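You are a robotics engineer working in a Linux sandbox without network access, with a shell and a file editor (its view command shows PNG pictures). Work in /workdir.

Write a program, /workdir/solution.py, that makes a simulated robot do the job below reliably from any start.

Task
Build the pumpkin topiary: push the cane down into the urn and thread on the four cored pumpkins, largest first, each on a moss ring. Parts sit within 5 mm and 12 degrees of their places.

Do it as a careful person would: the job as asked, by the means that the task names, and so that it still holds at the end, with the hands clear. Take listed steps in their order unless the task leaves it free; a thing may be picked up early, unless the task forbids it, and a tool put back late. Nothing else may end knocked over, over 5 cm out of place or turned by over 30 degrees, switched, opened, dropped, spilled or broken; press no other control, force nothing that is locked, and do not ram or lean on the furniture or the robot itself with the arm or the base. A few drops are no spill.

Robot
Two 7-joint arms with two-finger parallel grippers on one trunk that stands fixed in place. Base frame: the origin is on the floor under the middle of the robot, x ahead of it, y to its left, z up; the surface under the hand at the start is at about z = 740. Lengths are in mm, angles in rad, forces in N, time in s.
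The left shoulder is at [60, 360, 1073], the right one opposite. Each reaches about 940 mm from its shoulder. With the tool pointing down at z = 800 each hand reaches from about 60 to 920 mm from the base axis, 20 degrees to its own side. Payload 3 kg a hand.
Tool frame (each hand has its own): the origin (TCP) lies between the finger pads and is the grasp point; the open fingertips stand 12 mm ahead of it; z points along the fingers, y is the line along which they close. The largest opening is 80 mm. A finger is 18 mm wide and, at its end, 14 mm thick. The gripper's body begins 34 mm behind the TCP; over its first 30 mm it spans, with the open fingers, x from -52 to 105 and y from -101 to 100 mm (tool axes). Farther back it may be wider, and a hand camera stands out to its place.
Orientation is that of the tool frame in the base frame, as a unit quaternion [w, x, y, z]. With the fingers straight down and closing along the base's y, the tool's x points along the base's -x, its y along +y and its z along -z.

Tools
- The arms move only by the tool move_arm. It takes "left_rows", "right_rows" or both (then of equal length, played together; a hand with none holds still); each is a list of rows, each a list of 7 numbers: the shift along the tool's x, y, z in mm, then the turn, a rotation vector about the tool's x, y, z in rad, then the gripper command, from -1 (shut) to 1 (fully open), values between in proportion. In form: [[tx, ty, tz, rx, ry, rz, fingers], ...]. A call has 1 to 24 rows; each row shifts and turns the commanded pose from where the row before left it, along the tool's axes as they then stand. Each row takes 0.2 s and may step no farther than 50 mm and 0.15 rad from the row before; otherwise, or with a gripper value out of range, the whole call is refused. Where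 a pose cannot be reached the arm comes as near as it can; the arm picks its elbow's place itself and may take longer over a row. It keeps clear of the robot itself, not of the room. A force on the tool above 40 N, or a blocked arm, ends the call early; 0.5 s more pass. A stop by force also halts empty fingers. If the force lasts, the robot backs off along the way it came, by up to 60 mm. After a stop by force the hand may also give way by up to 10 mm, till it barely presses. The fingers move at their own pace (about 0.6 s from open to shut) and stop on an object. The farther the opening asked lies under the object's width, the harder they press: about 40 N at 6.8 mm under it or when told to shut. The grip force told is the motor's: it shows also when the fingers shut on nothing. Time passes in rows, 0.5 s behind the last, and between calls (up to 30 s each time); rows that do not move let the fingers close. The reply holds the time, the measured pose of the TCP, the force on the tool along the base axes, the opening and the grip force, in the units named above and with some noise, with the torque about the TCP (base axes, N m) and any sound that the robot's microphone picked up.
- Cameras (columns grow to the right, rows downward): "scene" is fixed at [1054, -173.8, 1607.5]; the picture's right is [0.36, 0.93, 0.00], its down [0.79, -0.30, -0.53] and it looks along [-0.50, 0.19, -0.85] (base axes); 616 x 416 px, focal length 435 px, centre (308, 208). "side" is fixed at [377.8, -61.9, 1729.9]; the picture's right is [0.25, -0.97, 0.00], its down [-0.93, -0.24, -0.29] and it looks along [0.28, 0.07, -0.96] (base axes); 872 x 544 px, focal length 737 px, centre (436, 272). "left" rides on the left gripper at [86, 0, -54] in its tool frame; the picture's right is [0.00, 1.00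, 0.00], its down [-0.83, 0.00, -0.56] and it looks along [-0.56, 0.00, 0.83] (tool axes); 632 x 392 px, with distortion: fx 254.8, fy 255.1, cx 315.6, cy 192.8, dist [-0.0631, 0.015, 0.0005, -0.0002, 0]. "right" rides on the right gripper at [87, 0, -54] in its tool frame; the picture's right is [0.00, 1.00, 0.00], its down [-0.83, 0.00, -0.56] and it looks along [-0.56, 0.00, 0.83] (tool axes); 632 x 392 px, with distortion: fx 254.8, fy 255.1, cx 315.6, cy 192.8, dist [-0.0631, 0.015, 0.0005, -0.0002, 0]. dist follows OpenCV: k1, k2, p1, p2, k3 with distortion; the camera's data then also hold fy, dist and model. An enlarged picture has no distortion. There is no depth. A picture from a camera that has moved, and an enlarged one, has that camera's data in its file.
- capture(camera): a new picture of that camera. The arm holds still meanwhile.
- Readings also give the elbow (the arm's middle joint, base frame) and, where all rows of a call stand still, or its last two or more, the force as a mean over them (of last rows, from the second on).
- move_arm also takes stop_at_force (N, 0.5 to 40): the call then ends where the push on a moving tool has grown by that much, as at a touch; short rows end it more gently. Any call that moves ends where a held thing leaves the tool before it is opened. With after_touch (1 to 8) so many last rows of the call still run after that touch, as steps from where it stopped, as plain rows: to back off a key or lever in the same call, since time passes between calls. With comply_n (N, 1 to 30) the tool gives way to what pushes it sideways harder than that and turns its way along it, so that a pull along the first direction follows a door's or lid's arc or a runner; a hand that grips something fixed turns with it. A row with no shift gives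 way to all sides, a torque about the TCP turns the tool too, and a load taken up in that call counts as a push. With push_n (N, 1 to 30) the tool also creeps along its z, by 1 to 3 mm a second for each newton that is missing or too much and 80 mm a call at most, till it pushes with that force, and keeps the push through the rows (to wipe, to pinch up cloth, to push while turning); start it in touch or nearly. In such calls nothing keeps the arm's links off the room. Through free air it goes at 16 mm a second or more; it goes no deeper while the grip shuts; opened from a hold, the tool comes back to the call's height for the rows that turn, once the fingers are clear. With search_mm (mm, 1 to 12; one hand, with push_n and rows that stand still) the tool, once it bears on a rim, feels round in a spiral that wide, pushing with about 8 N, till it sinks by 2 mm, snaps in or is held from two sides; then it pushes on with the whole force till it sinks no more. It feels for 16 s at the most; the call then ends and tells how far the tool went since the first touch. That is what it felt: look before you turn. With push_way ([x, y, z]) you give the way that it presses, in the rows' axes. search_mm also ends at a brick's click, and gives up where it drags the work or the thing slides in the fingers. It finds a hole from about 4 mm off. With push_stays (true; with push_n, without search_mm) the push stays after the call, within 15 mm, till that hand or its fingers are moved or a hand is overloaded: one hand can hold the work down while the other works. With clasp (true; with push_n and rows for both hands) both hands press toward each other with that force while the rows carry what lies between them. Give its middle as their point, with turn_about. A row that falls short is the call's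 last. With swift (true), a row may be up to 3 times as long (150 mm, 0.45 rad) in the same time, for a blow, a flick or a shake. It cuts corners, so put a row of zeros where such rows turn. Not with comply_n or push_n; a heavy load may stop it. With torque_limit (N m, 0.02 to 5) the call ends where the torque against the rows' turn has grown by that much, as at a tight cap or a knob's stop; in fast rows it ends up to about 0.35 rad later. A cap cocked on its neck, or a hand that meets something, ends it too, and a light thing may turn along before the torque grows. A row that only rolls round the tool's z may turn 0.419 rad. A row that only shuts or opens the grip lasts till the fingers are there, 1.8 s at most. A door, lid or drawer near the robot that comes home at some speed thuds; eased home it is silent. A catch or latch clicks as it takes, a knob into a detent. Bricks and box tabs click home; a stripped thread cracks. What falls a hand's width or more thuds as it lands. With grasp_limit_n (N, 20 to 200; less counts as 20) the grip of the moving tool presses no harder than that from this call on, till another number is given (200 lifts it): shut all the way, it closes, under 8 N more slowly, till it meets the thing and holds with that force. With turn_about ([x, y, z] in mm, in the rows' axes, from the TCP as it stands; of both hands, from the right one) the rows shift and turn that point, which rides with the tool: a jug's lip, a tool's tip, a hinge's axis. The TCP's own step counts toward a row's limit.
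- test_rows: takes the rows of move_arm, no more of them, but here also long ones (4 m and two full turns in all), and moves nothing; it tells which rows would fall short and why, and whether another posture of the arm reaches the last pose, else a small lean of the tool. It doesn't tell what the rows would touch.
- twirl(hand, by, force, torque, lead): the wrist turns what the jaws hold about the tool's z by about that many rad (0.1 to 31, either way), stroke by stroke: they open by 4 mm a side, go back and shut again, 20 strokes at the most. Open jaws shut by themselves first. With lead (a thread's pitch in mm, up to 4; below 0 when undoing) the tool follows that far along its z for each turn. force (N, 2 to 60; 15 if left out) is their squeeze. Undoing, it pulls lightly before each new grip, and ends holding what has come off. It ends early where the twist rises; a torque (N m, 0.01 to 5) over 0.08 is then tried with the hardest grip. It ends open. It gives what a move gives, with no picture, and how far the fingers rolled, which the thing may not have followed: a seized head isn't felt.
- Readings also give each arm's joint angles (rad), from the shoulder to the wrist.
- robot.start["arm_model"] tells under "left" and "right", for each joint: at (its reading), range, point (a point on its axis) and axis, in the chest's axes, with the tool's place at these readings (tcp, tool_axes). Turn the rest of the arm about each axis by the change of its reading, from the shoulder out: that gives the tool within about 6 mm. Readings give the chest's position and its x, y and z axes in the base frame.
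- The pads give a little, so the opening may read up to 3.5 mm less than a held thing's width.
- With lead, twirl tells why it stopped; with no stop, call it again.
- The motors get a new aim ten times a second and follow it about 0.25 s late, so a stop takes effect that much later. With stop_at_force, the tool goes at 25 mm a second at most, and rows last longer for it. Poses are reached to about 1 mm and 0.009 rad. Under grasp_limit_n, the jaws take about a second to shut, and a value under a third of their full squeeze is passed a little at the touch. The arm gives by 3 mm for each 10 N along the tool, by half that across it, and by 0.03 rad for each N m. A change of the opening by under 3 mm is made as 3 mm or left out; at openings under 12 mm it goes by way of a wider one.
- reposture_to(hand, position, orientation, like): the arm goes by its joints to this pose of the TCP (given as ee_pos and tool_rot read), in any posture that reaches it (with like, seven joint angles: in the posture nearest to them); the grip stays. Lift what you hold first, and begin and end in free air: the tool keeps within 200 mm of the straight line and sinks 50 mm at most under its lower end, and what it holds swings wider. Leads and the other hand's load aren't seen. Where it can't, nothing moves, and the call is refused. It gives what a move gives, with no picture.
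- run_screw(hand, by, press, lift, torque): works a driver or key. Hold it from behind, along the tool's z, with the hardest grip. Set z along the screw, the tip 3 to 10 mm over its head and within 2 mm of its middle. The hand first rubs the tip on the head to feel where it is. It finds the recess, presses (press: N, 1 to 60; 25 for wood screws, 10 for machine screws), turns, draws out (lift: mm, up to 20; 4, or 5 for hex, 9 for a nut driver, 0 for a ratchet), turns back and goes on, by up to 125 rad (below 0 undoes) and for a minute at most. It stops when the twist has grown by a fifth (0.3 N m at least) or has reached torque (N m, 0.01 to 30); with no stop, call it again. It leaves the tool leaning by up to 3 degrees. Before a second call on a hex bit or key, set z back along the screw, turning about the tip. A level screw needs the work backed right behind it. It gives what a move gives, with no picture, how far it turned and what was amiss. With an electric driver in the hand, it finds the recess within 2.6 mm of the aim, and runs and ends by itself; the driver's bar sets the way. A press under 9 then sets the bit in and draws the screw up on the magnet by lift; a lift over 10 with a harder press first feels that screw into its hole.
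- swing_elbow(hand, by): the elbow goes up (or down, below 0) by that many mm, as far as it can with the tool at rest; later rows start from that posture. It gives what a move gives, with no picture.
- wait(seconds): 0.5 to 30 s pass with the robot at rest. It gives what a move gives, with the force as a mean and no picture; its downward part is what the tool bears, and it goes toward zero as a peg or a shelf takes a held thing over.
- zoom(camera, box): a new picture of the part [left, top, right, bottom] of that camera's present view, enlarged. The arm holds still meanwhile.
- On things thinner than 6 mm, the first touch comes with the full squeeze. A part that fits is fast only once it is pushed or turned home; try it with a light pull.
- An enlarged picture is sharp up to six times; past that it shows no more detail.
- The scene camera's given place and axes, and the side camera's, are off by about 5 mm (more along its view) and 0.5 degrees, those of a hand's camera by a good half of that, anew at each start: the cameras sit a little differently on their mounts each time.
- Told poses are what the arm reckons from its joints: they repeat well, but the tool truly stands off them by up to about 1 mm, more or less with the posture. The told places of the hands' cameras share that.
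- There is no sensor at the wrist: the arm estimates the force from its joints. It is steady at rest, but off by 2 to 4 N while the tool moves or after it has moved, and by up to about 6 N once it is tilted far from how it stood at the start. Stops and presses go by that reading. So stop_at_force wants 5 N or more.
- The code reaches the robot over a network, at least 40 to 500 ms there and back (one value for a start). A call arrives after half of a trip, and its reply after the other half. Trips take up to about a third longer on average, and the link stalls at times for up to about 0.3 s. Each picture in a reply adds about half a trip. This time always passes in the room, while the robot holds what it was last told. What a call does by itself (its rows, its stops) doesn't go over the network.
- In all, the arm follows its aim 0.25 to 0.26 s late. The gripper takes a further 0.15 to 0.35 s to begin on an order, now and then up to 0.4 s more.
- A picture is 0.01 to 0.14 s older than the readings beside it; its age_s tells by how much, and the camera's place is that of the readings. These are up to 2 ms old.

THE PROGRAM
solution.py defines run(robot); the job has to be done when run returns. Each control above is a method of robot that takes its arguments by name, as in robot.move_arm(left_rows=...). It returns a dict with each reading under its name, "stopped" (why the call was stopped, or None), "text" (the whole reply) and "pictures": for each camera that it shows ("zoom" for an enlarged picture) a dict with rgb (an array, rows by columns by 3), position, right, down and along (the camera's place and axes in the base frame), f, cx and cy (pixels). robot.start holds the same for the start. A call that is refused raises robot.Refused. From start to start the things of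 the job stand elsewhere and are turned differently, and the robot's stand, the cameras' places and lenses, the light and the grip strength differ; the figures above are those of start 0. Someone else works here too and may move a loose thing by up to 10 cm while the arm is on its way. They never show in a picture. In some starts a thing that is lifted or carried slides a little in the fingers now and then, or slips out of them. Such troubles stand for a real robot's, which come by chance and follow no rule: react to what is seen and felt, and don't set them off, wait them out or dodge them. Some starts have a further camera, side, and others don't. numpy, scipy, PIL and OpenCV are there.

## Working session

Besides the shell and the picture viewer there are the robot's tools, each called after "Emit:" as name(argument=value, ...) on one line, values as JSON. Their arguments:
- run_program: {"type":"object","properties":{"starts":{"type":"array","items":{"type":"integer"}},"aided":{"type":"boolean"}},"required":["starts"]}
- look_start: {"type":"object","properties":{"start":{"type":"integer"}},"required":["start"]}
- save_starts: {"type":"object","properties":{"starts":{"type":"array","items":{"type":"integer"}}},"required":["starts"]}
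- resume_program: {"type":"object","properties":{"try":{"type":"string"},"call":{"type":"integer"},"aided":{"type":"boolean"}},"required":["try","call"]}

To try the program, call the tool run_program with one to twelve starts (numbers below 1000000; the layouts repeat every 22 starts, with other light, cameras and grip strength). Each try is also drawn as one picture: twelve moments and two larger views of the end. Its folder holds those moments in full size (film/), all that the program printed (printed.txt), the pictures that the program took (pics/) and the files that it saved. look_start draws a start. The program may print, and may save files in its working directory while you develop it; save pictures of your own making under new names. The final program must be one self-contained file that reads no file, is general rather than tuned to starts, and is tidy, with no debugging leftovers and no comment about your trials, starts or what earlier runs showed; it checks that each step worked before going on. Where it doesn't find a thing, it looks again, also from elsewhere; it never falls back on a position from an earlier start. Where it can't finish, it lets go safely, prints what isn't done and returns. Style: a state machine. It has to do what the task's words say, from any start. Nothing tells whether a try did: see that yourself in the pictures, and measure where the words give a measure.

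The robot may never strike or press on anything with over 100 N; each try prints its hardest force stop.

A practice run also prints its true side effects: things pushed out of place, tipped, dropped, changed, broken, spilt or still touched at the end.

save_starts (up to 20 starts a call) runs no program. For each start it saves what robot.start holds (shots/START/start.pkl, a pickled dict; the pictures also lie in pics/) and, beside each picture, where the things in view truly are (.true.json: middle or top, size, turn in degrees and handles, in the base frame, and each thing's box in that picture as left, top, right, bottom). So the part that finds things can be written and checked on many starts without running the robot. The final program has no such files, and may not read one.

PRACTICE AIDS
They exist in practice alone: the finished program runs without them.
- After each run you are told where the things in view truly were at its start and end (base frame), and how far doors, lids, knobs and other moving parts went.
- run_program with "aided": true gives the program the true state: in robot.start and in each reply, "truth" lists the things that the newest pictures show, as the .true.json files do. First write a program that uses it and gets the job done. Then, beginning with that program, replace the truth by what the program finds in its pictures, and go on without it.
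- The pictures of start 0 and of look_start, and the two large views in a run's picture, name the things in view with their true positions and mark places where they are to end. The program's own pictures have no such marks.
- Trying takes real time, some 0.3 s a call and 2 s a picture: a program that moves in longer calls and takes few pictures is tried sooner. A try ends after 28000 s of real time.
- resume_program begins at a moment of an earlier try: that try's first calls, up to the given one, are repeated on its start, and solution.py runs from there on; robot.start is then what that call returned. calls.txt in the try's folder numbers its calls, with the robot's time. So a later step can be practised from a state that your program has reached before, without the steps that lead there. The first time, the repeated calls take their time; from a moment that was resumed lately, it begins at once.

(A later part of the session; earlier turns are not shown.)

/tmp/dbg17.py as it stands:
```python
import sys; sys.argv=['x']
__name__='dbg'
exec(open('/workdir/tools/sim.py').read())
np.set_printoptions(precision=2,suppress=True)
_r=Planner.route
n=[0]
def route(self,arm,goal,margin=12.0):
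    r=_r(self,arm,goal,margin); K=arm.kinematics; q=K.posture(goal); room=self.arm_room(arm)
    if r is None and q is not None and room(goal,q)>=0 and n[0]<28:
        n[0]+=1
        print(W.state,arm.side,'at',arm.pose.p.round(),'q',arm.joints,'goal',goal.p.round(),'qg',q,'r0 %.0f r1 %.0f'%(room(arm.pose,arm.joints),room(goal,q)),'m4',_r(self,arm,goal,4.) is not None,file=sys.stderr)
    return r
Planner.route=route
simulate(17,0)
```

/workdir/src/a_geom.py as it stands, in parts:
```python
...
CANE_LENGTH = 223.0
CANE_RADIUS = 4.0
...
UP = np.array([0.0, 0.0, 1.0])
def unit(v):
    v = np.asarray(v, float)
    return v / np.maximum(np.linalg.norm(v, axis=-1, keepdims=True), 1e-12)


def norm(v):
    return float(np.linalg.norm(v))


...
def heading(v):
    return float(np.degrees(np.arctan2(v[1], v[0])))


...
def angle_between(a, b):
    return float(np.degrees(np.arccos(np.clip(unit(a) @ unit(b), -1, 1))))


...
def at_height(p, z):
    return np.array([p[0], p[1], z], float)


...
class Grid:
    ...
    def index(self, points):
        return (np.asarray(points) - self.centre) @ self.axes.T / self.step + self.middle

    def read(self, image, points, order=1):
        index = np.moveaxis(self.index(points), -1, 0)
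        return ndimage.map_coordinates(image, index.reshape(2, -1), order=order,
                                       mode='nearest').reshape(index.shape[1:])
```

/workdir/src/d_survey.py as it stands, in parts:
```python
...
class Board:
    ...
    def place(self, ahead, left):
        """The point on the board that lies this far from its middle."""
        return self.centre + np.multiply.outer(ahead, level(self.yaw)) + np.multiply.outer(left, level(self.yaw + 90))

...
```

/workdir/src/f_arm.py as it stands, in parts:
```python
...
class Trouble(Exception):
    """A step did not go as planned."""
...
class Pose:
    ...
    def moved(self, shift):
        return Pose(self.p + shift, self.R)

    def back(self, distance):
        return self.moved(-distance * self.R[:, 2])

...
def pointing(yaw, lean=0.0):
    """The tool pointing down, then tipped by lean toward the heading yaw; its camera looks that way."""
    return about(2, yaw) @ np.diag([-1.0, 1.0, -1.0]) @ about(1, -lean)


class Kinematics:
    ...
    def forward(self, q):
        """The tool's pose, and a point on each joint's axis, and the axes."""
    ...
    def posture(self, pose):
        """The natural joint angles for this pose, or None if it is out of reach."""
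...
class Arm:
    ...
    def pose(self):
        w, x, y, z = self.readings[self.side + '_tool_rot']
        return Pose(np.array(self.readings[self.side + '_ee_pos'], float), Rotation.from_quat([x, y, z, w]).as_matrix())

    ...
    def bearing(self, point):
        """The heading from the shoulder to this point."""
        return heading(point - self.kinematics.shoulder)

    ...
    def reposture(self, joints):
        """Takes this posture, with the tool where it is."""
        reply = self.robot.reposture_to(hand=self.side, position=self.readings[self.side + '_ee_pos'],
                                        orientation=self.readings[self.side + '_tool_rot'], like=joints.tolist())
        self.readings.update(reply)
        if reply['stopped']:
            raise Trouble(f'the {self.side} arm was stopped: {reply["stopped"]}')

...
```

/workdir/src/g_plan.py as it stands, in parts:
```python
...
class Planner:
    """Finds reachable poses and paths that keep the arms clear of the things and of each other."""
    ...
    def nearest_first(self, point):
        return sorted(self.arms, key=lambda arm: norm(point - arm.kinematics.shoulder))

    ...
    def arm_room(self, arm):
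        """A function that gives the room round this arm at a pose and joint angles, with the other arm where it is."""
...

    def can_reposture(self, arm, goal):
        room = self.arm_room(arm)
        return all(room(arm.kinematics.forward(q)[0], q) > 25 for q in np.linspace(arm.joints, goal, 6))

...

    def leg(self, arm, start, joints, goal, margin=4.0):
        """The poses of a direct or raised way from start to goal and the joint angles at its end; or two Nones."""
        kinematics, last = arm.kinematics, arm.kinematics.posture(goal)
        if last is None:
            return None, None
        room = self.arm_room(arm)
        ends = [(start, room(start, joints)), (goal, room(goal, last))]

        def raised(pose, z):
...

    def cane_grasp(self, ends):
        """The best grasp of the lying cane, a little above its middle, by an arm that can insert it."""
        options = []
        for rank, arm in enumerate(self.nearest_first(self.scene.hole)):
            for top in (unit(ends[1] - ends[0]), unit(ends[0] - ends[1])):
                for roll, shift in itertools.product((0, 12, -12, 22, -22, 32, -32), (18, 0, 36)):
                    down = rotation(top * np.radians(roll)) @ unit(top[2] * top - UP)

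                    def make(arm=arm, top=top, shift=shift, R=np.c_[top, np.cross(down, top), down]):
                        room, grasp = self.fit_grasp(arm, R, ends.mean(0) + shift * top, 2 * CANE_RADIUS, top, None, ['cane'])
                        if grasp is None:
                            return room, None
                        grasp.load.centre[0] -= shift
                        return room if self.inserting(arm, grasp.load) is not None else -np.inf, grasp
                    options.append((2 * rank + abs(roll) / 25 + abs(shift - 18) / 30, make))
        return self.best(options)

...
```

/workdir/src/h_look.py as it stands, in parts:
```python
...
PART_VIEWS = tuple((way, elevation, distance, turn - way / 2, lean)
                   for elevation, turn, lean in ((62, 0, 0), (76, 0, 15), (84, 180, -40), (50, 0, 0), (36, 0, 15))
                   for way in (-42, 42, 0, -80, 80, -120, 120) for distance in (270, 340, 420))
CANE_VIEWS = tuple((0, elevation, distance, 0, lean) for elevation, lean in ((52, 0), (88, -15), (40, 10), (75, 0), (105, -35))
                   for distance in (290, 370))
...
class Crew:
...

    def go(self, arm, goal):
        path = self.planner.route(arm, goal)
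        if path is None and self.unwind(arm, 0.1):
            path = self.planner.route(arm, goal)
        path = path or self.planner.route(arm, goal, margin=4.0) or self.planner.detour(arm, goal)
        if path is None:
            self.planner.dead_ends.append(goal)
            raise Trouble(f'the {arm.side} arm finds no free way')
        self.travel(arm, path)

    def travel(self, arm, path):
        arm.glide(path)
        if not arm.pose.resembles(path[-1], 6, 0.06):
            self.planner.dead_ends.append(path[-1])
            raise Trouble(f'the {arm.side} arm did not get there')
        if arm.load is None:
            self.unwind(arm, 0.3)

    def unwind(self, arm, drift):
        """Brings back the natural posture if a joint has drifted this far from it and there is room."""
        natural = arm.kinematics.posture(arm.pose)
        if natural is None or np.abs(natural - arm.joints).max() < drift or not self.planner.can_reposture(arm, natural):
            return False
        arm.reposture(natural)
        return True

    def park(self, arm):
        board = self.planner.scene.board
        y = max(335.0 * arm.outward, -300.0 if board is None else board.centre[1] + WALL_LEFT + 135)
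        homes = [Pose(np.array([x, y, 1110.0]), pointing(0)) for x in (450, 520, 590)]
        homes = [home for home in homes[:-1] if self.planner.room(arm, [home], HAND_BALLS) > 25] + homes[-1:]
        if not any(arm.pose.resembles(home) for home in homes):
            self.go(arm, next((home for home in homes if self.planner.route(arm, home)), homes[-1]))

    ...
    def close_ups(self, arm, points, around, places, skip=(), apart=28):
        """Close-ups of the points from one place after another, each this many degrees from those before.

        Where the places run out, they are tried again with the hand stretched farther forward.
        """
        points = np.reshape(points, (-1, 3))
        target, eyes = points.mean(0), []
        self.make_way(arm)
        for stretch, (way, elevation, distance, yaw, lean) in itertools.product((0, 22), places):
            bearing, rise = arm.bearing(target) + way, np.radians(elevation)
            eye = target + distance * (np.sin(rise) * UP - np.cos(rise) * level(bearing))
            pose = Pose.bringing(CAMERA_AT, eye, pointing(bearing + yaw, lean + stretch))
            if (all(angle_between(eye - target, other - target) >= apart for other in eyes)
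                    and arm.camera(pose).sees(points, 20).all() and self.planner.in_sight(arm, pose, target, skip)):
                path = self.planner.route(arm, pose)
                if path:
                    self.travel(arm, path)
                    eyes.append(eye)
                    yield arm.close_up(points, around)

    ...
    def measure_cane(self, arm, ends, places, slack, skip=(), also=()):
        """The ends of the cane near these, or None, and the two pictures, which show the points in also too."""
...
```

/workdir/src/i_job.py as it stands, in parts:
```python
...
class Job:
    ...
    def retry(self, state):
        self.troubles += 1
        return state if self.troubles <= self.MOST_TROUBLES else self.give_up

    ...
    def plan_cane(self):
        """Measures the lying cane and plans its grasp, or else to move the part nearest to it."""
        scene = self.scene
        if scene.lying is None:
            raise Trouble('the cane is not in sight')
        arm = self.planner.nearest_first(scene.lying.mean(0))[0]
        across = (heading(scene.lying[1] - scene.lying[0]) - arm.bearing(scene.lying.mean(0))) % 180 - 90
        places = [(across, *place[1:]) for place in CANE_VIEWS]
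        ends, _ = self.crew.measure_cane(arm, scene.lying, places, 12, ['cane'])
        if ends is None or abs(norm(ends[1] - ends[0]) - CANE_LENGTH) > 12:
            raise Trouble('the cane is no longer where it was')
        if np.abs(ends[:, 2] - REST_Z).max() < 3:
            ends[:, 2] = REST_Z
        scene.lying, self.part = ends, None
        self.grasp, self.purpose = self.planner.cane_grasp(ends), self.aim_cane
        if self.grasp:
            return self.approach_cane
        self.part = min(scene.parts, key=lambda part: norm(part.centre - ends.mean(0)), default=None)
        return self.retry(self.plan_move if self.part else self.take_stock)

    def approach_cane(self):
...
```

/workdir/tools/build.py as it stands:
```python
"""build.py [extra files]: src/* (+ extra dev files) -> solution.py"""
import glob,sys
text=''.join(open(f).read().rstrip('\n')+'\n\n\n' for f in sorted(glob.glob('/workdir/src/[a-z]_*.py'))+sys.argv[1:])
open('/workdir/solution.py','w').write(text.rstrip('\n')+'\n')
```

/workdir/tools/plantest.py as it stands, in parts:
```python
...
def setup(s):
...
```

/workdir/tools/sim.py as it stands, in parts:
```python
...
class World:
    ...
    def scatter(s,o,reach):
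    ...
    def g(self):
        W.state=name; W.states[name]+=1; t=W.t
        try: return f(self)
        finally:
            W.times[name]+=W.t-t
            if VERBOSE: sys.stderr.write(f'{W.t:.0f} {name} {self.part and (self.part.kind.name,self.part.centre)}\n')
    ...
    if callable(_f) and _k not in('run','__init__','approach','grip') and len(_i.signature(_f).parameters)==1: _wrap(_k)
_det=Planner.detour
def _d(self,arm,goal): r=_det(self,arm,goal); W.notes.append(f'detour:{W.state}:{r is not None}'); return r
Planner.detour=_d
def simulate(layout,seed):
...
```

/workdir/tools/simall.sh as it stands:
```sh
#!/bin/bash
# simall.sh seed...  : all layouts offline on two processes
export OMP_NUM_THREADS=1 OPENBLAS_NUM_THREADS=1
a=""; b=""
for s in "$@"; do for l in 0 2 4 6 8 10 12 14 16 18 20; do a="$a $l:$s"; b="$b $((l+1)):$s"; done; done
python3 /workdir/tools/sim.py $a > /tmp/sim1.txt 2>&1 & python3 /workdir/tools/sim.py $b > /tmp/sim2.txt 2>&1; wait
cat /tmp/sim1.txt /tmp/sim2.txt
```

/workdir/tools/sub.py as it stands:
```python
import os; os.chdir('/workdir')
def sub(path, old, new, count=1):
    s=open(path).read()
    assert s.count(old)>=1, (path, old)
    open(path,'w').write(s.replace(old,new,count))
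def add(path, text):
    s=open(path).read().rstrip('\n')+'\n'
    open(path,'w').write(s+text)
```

```bash
cd /workdir && cat > /tmp/e.py <<'EOF'
exec(open('/workdir/tools/sub.py').read())
sub('/workdir/src/g_plan.py','''    def cane_grasp(self, ends):
        """The best grasp of the lying cane, a little above its middle, by an arm that can insert it."""''','''    def cane_grasp(self, ends, skip=()):
        """The best grasp of the lying cane, at or above its middle, by an arm that can insert it."""''')
sub('/workdir/src/g_plan.py','''(18, 0, 36)):''','''(18, 0, 36, 54, 72, 90)):''')
sub('/workdir/src/g_plan.py','''2 * CANE_RADIUS, top, None, ['cane'])''','''2 * CANE_RADIUS, top, None, ['cane', *skip])''')
sub('/workdir/src/i_job.py','''        self.part = min(scene.parts, key=lambda part: norm(part.centre - ends.mean(0)), default=None)
        return self.retry(self.plan_move if self.part else self.take_stock)
''','''        nearest = sorted(scene.parts, key=lambda part: spatial.distance.cdist([part.centre], np.linspace(*ends)).min())
        self.part = next((part for count, part in enumerate(nearest[:4])
                          if self.planner.cane_grasp(ends, nearest[:count + 1])), None)
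        if self.part is None:
            raise Trouble('there is no room to grasp the cane')
        return self.retry(self.plan_move)
''')
sub('/workdir/src/i_job.py','''or else to move the part nearest to it."""''','''or else to move a part that hems it in."""''')
EOF
python3 /tmp/e.py; cat > /tmp/canedrop.py <<'EOF'
import sys; sys.argv=['x']
__name__='dbg'
exec(open('/workdir/tools/sim.py').read())
bad=0;n=0
for l in range(0,22,2):
    for seed in range(6):
        w=World(l,seed); S,P,arms=setup(l)
        w.cane=w.cane+(at_height(S.hole,768)-w.cane.mean(0))*w.rng.uniform(0,.6); w.scatter('cane',40); S.lying=w.cane
        t=time.time(); g=P.cane_grasp(S.lying); n+=1
        if g is None: g2=P.cane_grasp(S.lying,S.parts); bad+=g2 is None; print(l,seed,'none',g2 is not None,(S.lying-S.hole)[:,:2].ravel(),round(time.time()-t,1))
        else: print(l,seed,g.arm.side[0],round(-g.load.centre[0]),end='; ')
print(bad,n)
EOF
OMP_NUM_THREADS=1 timeout 550 python3 /tmp/canedrop.py
```

```text
0 0 l 36; 0 1 r 54; 0 2 r 72; 0 3 r 72; 0 4 r 90; 0 5 r 54; 2 0 l 90; 2 1 r 18; 2 2 none True [ -53.   83. -120. -130.] 0.9
2 3 l 54; 2 4 l 54; 2 5 r 18; 4 0 r 90; 4 1 r 72; 4 2 r 72; 4 3 l 72; 4 4 l 54; 4 5 l 90; 6 0 l 36; 6 1 l 54; 6 2 l 18; 6 3 l 90; 6 4 l 36; 6 5 r 90; 8 0 l 72; 8 1 l 36; 8 2 l 36; 8 3 l 36; 8 4 l 36; 8 5 l 90; 10 0 r 72; 10 1 l 72; 10 2 r 54; 10 3 l 72; 10 4 l 72; 10 5 r 54; 12 0 r 18; 12 1 r 90; 12 2 r 54; 12 3 r 18; 12 4 r 54; 12 5 r 54; 14 0 l 72; 14 1 l 36; 14 2 l 90; 14 3 l 90; 14 4 l 72; 14 5 l 54; 16 0 l 54; 16 1 r 18; 16 2 l 90; 16 3 l 72; 16 4 r 90; 16 5 l 54; 18 0 r 36; 18 1 r 54; 18 2 l 54; 18 3 r 72; 18 4 r 36; 18 5 r 18; 20 0 r 54; 20 1 l 36; 20 2 l 54; 20 3 r 72; 20 4 none True [  98.  118. -101.   16.] 0.9
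20 5 r 72; 0 66
```

```bash
cd /workdir && tools/simall.sh 2 | grep -v " ok .*[0-9x]* $" ; echo; cat /tmp/sim?.txt | grep -c " ok "; python3 tools/build.py tools/devhook.py; python3 -c "import ast;ast.parse(open('solution.py').read())"
```

```text
2:2 FAIL t=1048 calls=388 pics=263 cpu=40 moves=2 cal10x2 weak2x2 movedx2 {'plan_move: there is no room to grasp the next part': 10}
17:2 FAIL t=324 calls=120 pics=68 cpu=61 moves=0 cal10x2 detour:check_stack:False detour:take_stock:Falsex10 detour:give_up:False {'check_stack: the right arm finds no free way': 1, 'take_stock: the right arm finds no free way': 10}
19:2 FAIL t=341 calls=136 pics=183 cpu=14 moves=0 cal10x2 moved 
21:2 FAIL t=337 calls=132 pics=183 cpu=15 moves=0 cal10x2 moved 

18
```

```bash
cd /workdir && (OMP_NUM_THREADS=1 python3 tools/sim.py -v 19:2 2>&1 | grep -v "examine\|choose" | tail -32 | head -14) & (cd /workdir; sed -i 's/simulate(17,0)/simulate(17,2)/; s/n\[0\]<28/n[0]<14/' /tmp/dbg17.py;  OMP_NUM_THREADS=1 python3 /tmp/dbg17.py 2>&1 ); wait;  OMP_NUM_THREADS=1 python3 tools/sim.py -v 2:2 2>&1 | grep -v "choose" | grep -B12 -m1 -A8 "recover" | tail -3;  OMP_NUM_THREADS=1 python3 tools/sim.py -v 2:2 2>&1 | grep -v "choose" | tail -62 | head -24
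```

```text
aim_cane right at [ 562.  107. 1020.] q [ 0.85  0.35 -0.09  1.8  -0.12  0.76  0.54] goal [ 590. -309. 1110.] qg [ 0.1  -0.07  0.    2.05  0.    1.16  0.1 ] r0 57 r1 18 m4 True
aim_cane right at [ 562.  107. 1020.] q [ 0.85  0.35 -0.09  1.8  -0.12  0.76  0.54] goal [ 590. -309. 1110.] qg [ 0.1  -0.07  0.    2.05  0.    1.16  0.1 ] r0 57 r1 18 m4 True
check_stack right at [ 735.  161. 1050.] q [ 0.79  0.92 -0.46  0.96  1.18  1.08  1.72] goal [ 590. -309. 1110.] qg [ 0.1  -0.07  0.    2.05  0.    1.16  0.1 ] r0 45 r1 18 m4 False
check_stack right at [ 735.  161. 1050.] q [ 0.79  0.92 -0.46  0.96  1.18  1.08  1.72] goal [ 590. -309. 1110.] qg [ 0.1  -0.07  0.    2.05  0.    1.16  0.1 ] r0 45 r1 18 m4 False
check_stack right at [ 735.  161. 1050.] q [ 0.79  0.92 -0.46  0.96  1.18  1.08  1.72] goal [ 590. -309. 1110.] qg [ 0.1  -0.07  0.    2.05  0.    1.16  0.1 ] r0 45 r1 18 m4 False
take_stock right at [ 735.  161. 1050.] q [ 0.79  0.92 -0.46  0.96  1.18  1.08  1.72] goal [ 590. -309. 1110.] qg [ 0.1  -0.07  0.    2.05  0.    1.16  0.1 ] r0 45 r1 18 m4 False
take_stock right at [ 735.  161. 1050.] q [ 0.79  0.92 -0.46  0.96  1.18  1.08  1.72] goal [ 590. -309. 1110.] qg [ 0.1  -0.07  0.    2.05  0.    1.16  0.1 ] r0 45 r1 18 m4 False
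take_stock right at [ 735.  161. 1050.] q [ 0.79  0.92 -0.46  0.96  1.18  1.08  1.72] goal [ 590. -309. 1110.] qg [ 0.1  -0.07  0.    2.05  0.    1.16  0.1 ] r0 45 r1 18 m4 False
take_stock right at [ 735.  161. 1050.] q [ 0.79  0.92 -0.46  0.96  1.18  1.08  1.72] goal [ 590. -309. 1110.] qg [ 0.1  -0.07  0.    2.05  0.    1.16  0.1 ] r0 45 r1 18 m4 False
take_stock right at [ 735.  161. 1050.] q [ 0.79  0.92 -0.46  0.96  1.18  1.08  1.72] goal [ 590. -309. 1110.] qg [ 0.1  -0.07  0.    2.05  0.    1.16  0.1 ] r0 45 r1 18 m4 False
take_stock right at [ 735.  161. 1050.] q [ 0.79  0.92 -0.46  0.96  1.18  1.08  1.72] goal [ 590. -309. 1110.] qg [ 0.1  -0.07  0.    2.05  0.    1.16  0.1 ] r0 45 r1 18 m4 False
152 recover None
173 take_stock None
175 plan_cane None
175 recover None
189 take_stock None
191 plan_cane None
191 recover None
208 take_stock None
211 plan_cane None
211 recover None
226 take_stock None
229 plan_cane None
229 recover None
246 take_stock None
take_stock right at [ 735.  161. 1050.] q [ 0.79  0.92 -0.46  0.96  1.18  1.08  1.72] goal [ 590. -309. 1110.] qg [ 0.1  -0.07  0.    2.05  0.    1.16  0.1 ] r0 45 r1 18 m4 False
take_stock right at [ 735.  161. 1050.] q [ 0.79  0.92 -0.46  0.96  1.18  1.08  1.72] goal [ 590. -309. 1110.] qg [ 0.1  -0.07  0.    2.05  0.    1.16  0.1 ] r0 45 r1 18 m4 False
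take_stock right at [ 735.  161. 1050.] q [ 0.79  0.92 -0.46  0.96  1.18  1.08  1.72] goal [ 590. -309. 1110.] qg [ 0.1  -0.07  0.    2.05  0.    1.16  0.1 ] r0 45 r1 18 m4 False
17:2 FAIL t=324 calls=120 pics=68 cpu=61 moves=0 cal10x2 detour:check_stack:False detour:take_stock:Falsex10 detour:give_up:False {'check_stack: the right arm finds no free way': 1, 'take_stock: the right arm finds no free way': 10}
294 thread ('moss ring', array([760.,  55., 760.]))
305 check_stack ('moss ring', array([760.,  55., 760.]))
305 advance ('moss ring', array([760.,  55., 760.]))
527 advance ('moss ring', array([671., 127., 760.]))
527 plan_move ('small pumpkin', array([596., 213., 761.]))
536 approach_part ('small pumpkin', array([596., 213., 761.]))
544 pick ('small pumpkin', array([596., 213., 761.]))
554 set_down ('small pumpkin', array([596., 213., 761.]))
559 examine ('small pumpkin', array([639.,  87., 768.]))
565 approach_part ('small pumpkin', array([639.,  87., 768.]))
573 pick ('small pumpkin', array([639.,  87., 768.]))
579 aim_part ('small pumpkin', array([639.,  87., 768.]))
587 thread ('small pumpkin', array([639.,  87., 768.]))
596 check_stack ('small pumpkin', array([639.,  87., 768.]))
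596 advance ('small pumpkin', array([639.,  87., 768.]))
602 approach_part ('moss ring', array([ 602., -305.,  760.]))
609 pick ('moss ring', array([ 602., -305.,  760.]))
615 aim_part ('moss ring', array([ 602., -305.,  760.]))
622 thread ('moss ring', array([ 602., -305.,  760.]))
627 check_stack ('moss ring', array([ 602., -305.,  760.]))
627 advance ('moss ring', array([ 602., -305.,  760.]))
638 approach_part ('stemmed pumpkin', array([829.,   8., 766.]))
638 recover ('stemmed pumpkin', array([829.,   8., 766.]))
652 take_stock ('stemmed pumpkin', array([829.,   8., 766.]))
675 examine ('stemmed pumpkin', array([829.,   8., 766.]))
701 examine ('stemmed pumpkin', array([831., -45., 766.]))
701 plan_move ('stemmed pumpkin', array([829., -47., 766.]))
```

```bash
cd /workdir && cat > /tmp/e.py <<'EOF'
exec(open('/workdir/tools/sub.py').read())
import re
s=open('/workdir/src/g_plan.py').read()
a=s.index('    def can_reposture'); b=s.index('    def leg(')
s=s[:a]+'''    def can_reposture(self, arm, joints, goal):
        room = self.arm_room(arm)
        return all(room(arm.kinematics.forward(q)[0], q) > 25 for q in np.linspace(joints, goal, 6))

    def route(self, arm, goal, margin=12.0):
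        """Poses that take the arm to the goal, over whatever is in the way; or None."""
        return self.leg(arm, arm.pose, arm.joints, goal, margin)[0]

    def way_out(self, arm, goal):
        """A route to a free pose from which, in its natural posture, the arm can get to the goal; or None."""
        vias = [Pose(np.array([x, y * arm.outward, 1100.0]), pointing(yaw))
                for x, y, yaw in itertools.product((560, 640, 480), (100, 220, 0), (0, 70, -70))]
        for via in [arm.pose.moved(50 * UP), arm.pose.back(80), *vias]:
            path, q = self.leg(arm, arm.pose, arm.joints, via)
            natural = arm.kinematics.posture(via)
            if path and self.can_reposture(arm, q, natural) and self.leg(arm, via, natural, goal)[0]:
                return path
        return None

'''+s[b:]
open('/workdir/src/g_plan.py','w').write(s)
s=open('/workdir/src/h_look.py').read()
a=s.index('    def go('); b=s.index('    def travel(')
s=s[:a]+'''    def go(self, arm, goal):
        planner = self.planner
        path = planner.route(arm, goal)
        if path is None:
            way_out = planner.way_out(arm, goal)
            if way_out:
                self.travel(arm, way_out)
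                self.unwind(arm, 0.1)
            path = planner.route(arm, goal) or planner.route(arm, goal, margin=4.0)
        if path is None:
            planner.dead_ends.append(goal)
            raise Trouble(f'the {arm.side} arm finds no free way')
        self.travel(arm, path)

'''+s[b:]
a=s.index('    def unwind('); b=s.index('    def park(')
s=s[:a]+'''    def unwind(self, arm, drift):
        """Brings back the natural posture if a joint has drifted this far from it and there is room."""
        natural = arm.kinematics.posture(arm.pose)
        if (natural is not None and np.abs(natural - arm.joints).max() > drift
                and self.planner.can_reposture(arm, arm.joints, natural)):
            arm.reposture(natural)

'''+s[b:]
open('/workdir/src/h_look.py','w').write(s)
sub('/workdir/src/h_look.py','''        Where the places run out, they are tried again with the hand stretched farther forward.
        """
        points = np.reshape(points, (-1, 3))
        target, eyes = points.mean(0), []
''','''        If the first two points are the ends of a line, only the angle round that line counts.
        Where the places run out, they are tried again with the hand stretched farther forward.
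        """
        points = np.reshape(points, (-1, 3))
        target, line, sights = points.mean(0), unit(points[:2][-1] - points[0]), []
''')
sub('/workdir/src/h_look.py','''            if (all(angle_between(eye - target, other - target) >= apart for other in eyes)
''','''            sight = eye - target - line * ((eye - target) @ line)
            if (all(apart <= angle_between(sight, other) <= 180 - apart for other in sights)
''')
sub('/workdir/src/h_look.py','''                    eyes.append(eye)
                    yield''','''                    sights.append(sight)
                    yield''')
sub('/workdir/src/i_job.py','''        arm = self.planner.nearest_first(scene.lying.mean(0))[0]
        across = (heading(scene.lying[1] - scene.lying[0]) - arm.bearing(scene.lying.mean(0))) % 180 - 90
        places = [(across, *place[1:]) for place in CANE_VIEWS]
        ends, _ = self.crew.measure_cane(arm, scene.lying, places, 12, ['cane'])
        if ends is None or abs(norm(ends[1] - ends[0]) - CANE_LENGTH) > 12:
            raise Trouble('the cane is no longer where it was')
''','''        for arm in self.planner.nearest_first(scene.lying.mean(0)):
            across = (heading(scene.lying[1] - scene.lying[0]) - arm.bearing(scene.lying.mean(0))) % 180 - 90
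            places = [(across, *place[1:]) for place in CANE_VIEWS] + list(PART_VIEWS)
            ends, _ = self.crew.measure_cane(arm, scene.lying, places, 12, ['cane'])
            if ends is not None and abs(norm(ends[1] - ends[0]) - CANE_LENGTH) < 12:
                break
        else:
            raise Trouble('the cane is no longer where it was')
''')
sub('/workdir/tools/sim.py','_det=Planner.detour','_det=Planner.way_out')
sub('/workdir/tools/sim.py','Planner.detour=_d','Planner.way_out=_d')
EOF
python3 /tmp/e.py; tools/simall.sh 2 5| grep -v " ok .*[0-9x]* $" ; echo; cat /tmp/sim?.txt | grep -c " ok "; grep -h detour /tmp/sim?.txt | cut -c1-200
```

```text
2:2 FAIL t=1048 calls=388 pics=263 cpu=40 moves=2 cal10x2 weak2x2 movedx2 {'plan_move: there is no room to grasp the next part': 10}
4:5 ok t=711 calls=298 pics=140 cpu=10 moves=1 cal10x2 weak2x2 moved detour:approach_part:True SHORT pick right [ 0.  0.  0.  2. -2.  0.  2.]x6 SHORT pick right [ 0.  1.  0.  2. -2.  0.  2.]x9 {'pick: the fingers did not get a proper hold': 1}
20:5 FAIL t=452 calls=172 pics=199 cpu=49 moves=1 cal10x2 weak2x2 moved {'plan_cane: there is no room to grasp the cane': 10}

42
8:2 ok t=891 calls=355 pics=194 cpu=14 moves=3 cal10x2 weak2x5 movedx4 detour:approach_part:True detour:aim_part:True 
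4:5 ok t=711 calls=298 pics=140 cpu=10 moves=1 cal10x2 weak2x2 moved detour:approach_part:True SHORT pick right [ 0.  0.  0.  2. -2.  0.  2.]x6 SHORT pick right [ 0.  1.  0.  2. -2.  0.  2.]x9 {'pick:
10:5 ok t=657 calls=262 pics=124 cpu=10 moves=1 cal10x2 weak6 movedx2 detour:aim_part:True 
5:2 ok t=771 calls=302 pics=160 cpu=11 moves=1 cal10x2 weak2 movedx3 detour:approach_part:True detour:aim_part:True 
7:2 ok t=710 calls=296 pics=115 cpu=14 moves=3 cal10x2 weak2x2 detour:set_down:True detour:examine:True 
17:2 ok t=633 calls=242 pics=101 cpu=10 moves=0 cal10x2 detour:aim_cane:True detour:check_stack:True detour:approach_part:True detour:aim_part:Truex2 
5:5 ok t=629 calls=251 pics=106 cpu=9 moves=1 cal10x2 weak2 detour:approach_part:True detour:aim_part:Truex2 
7:5 ok t=710 calls=296 pics=115 cpu=14 moves=3 cal10x2 weak2x2 detour:set_down:True detour:examine:True 
17:5 ok t=700 calls=271 pics=137 cpu=11 moves=0 cal10x2 detour:aim_cane:True detour:check_stack:Truex2 detour:approach_part:True detour:aim_part:Truex2 movedx2 
```

```bash
cd /workdir && python3 tools/build.py tools/devhook.py
```

```text
(no output)
```

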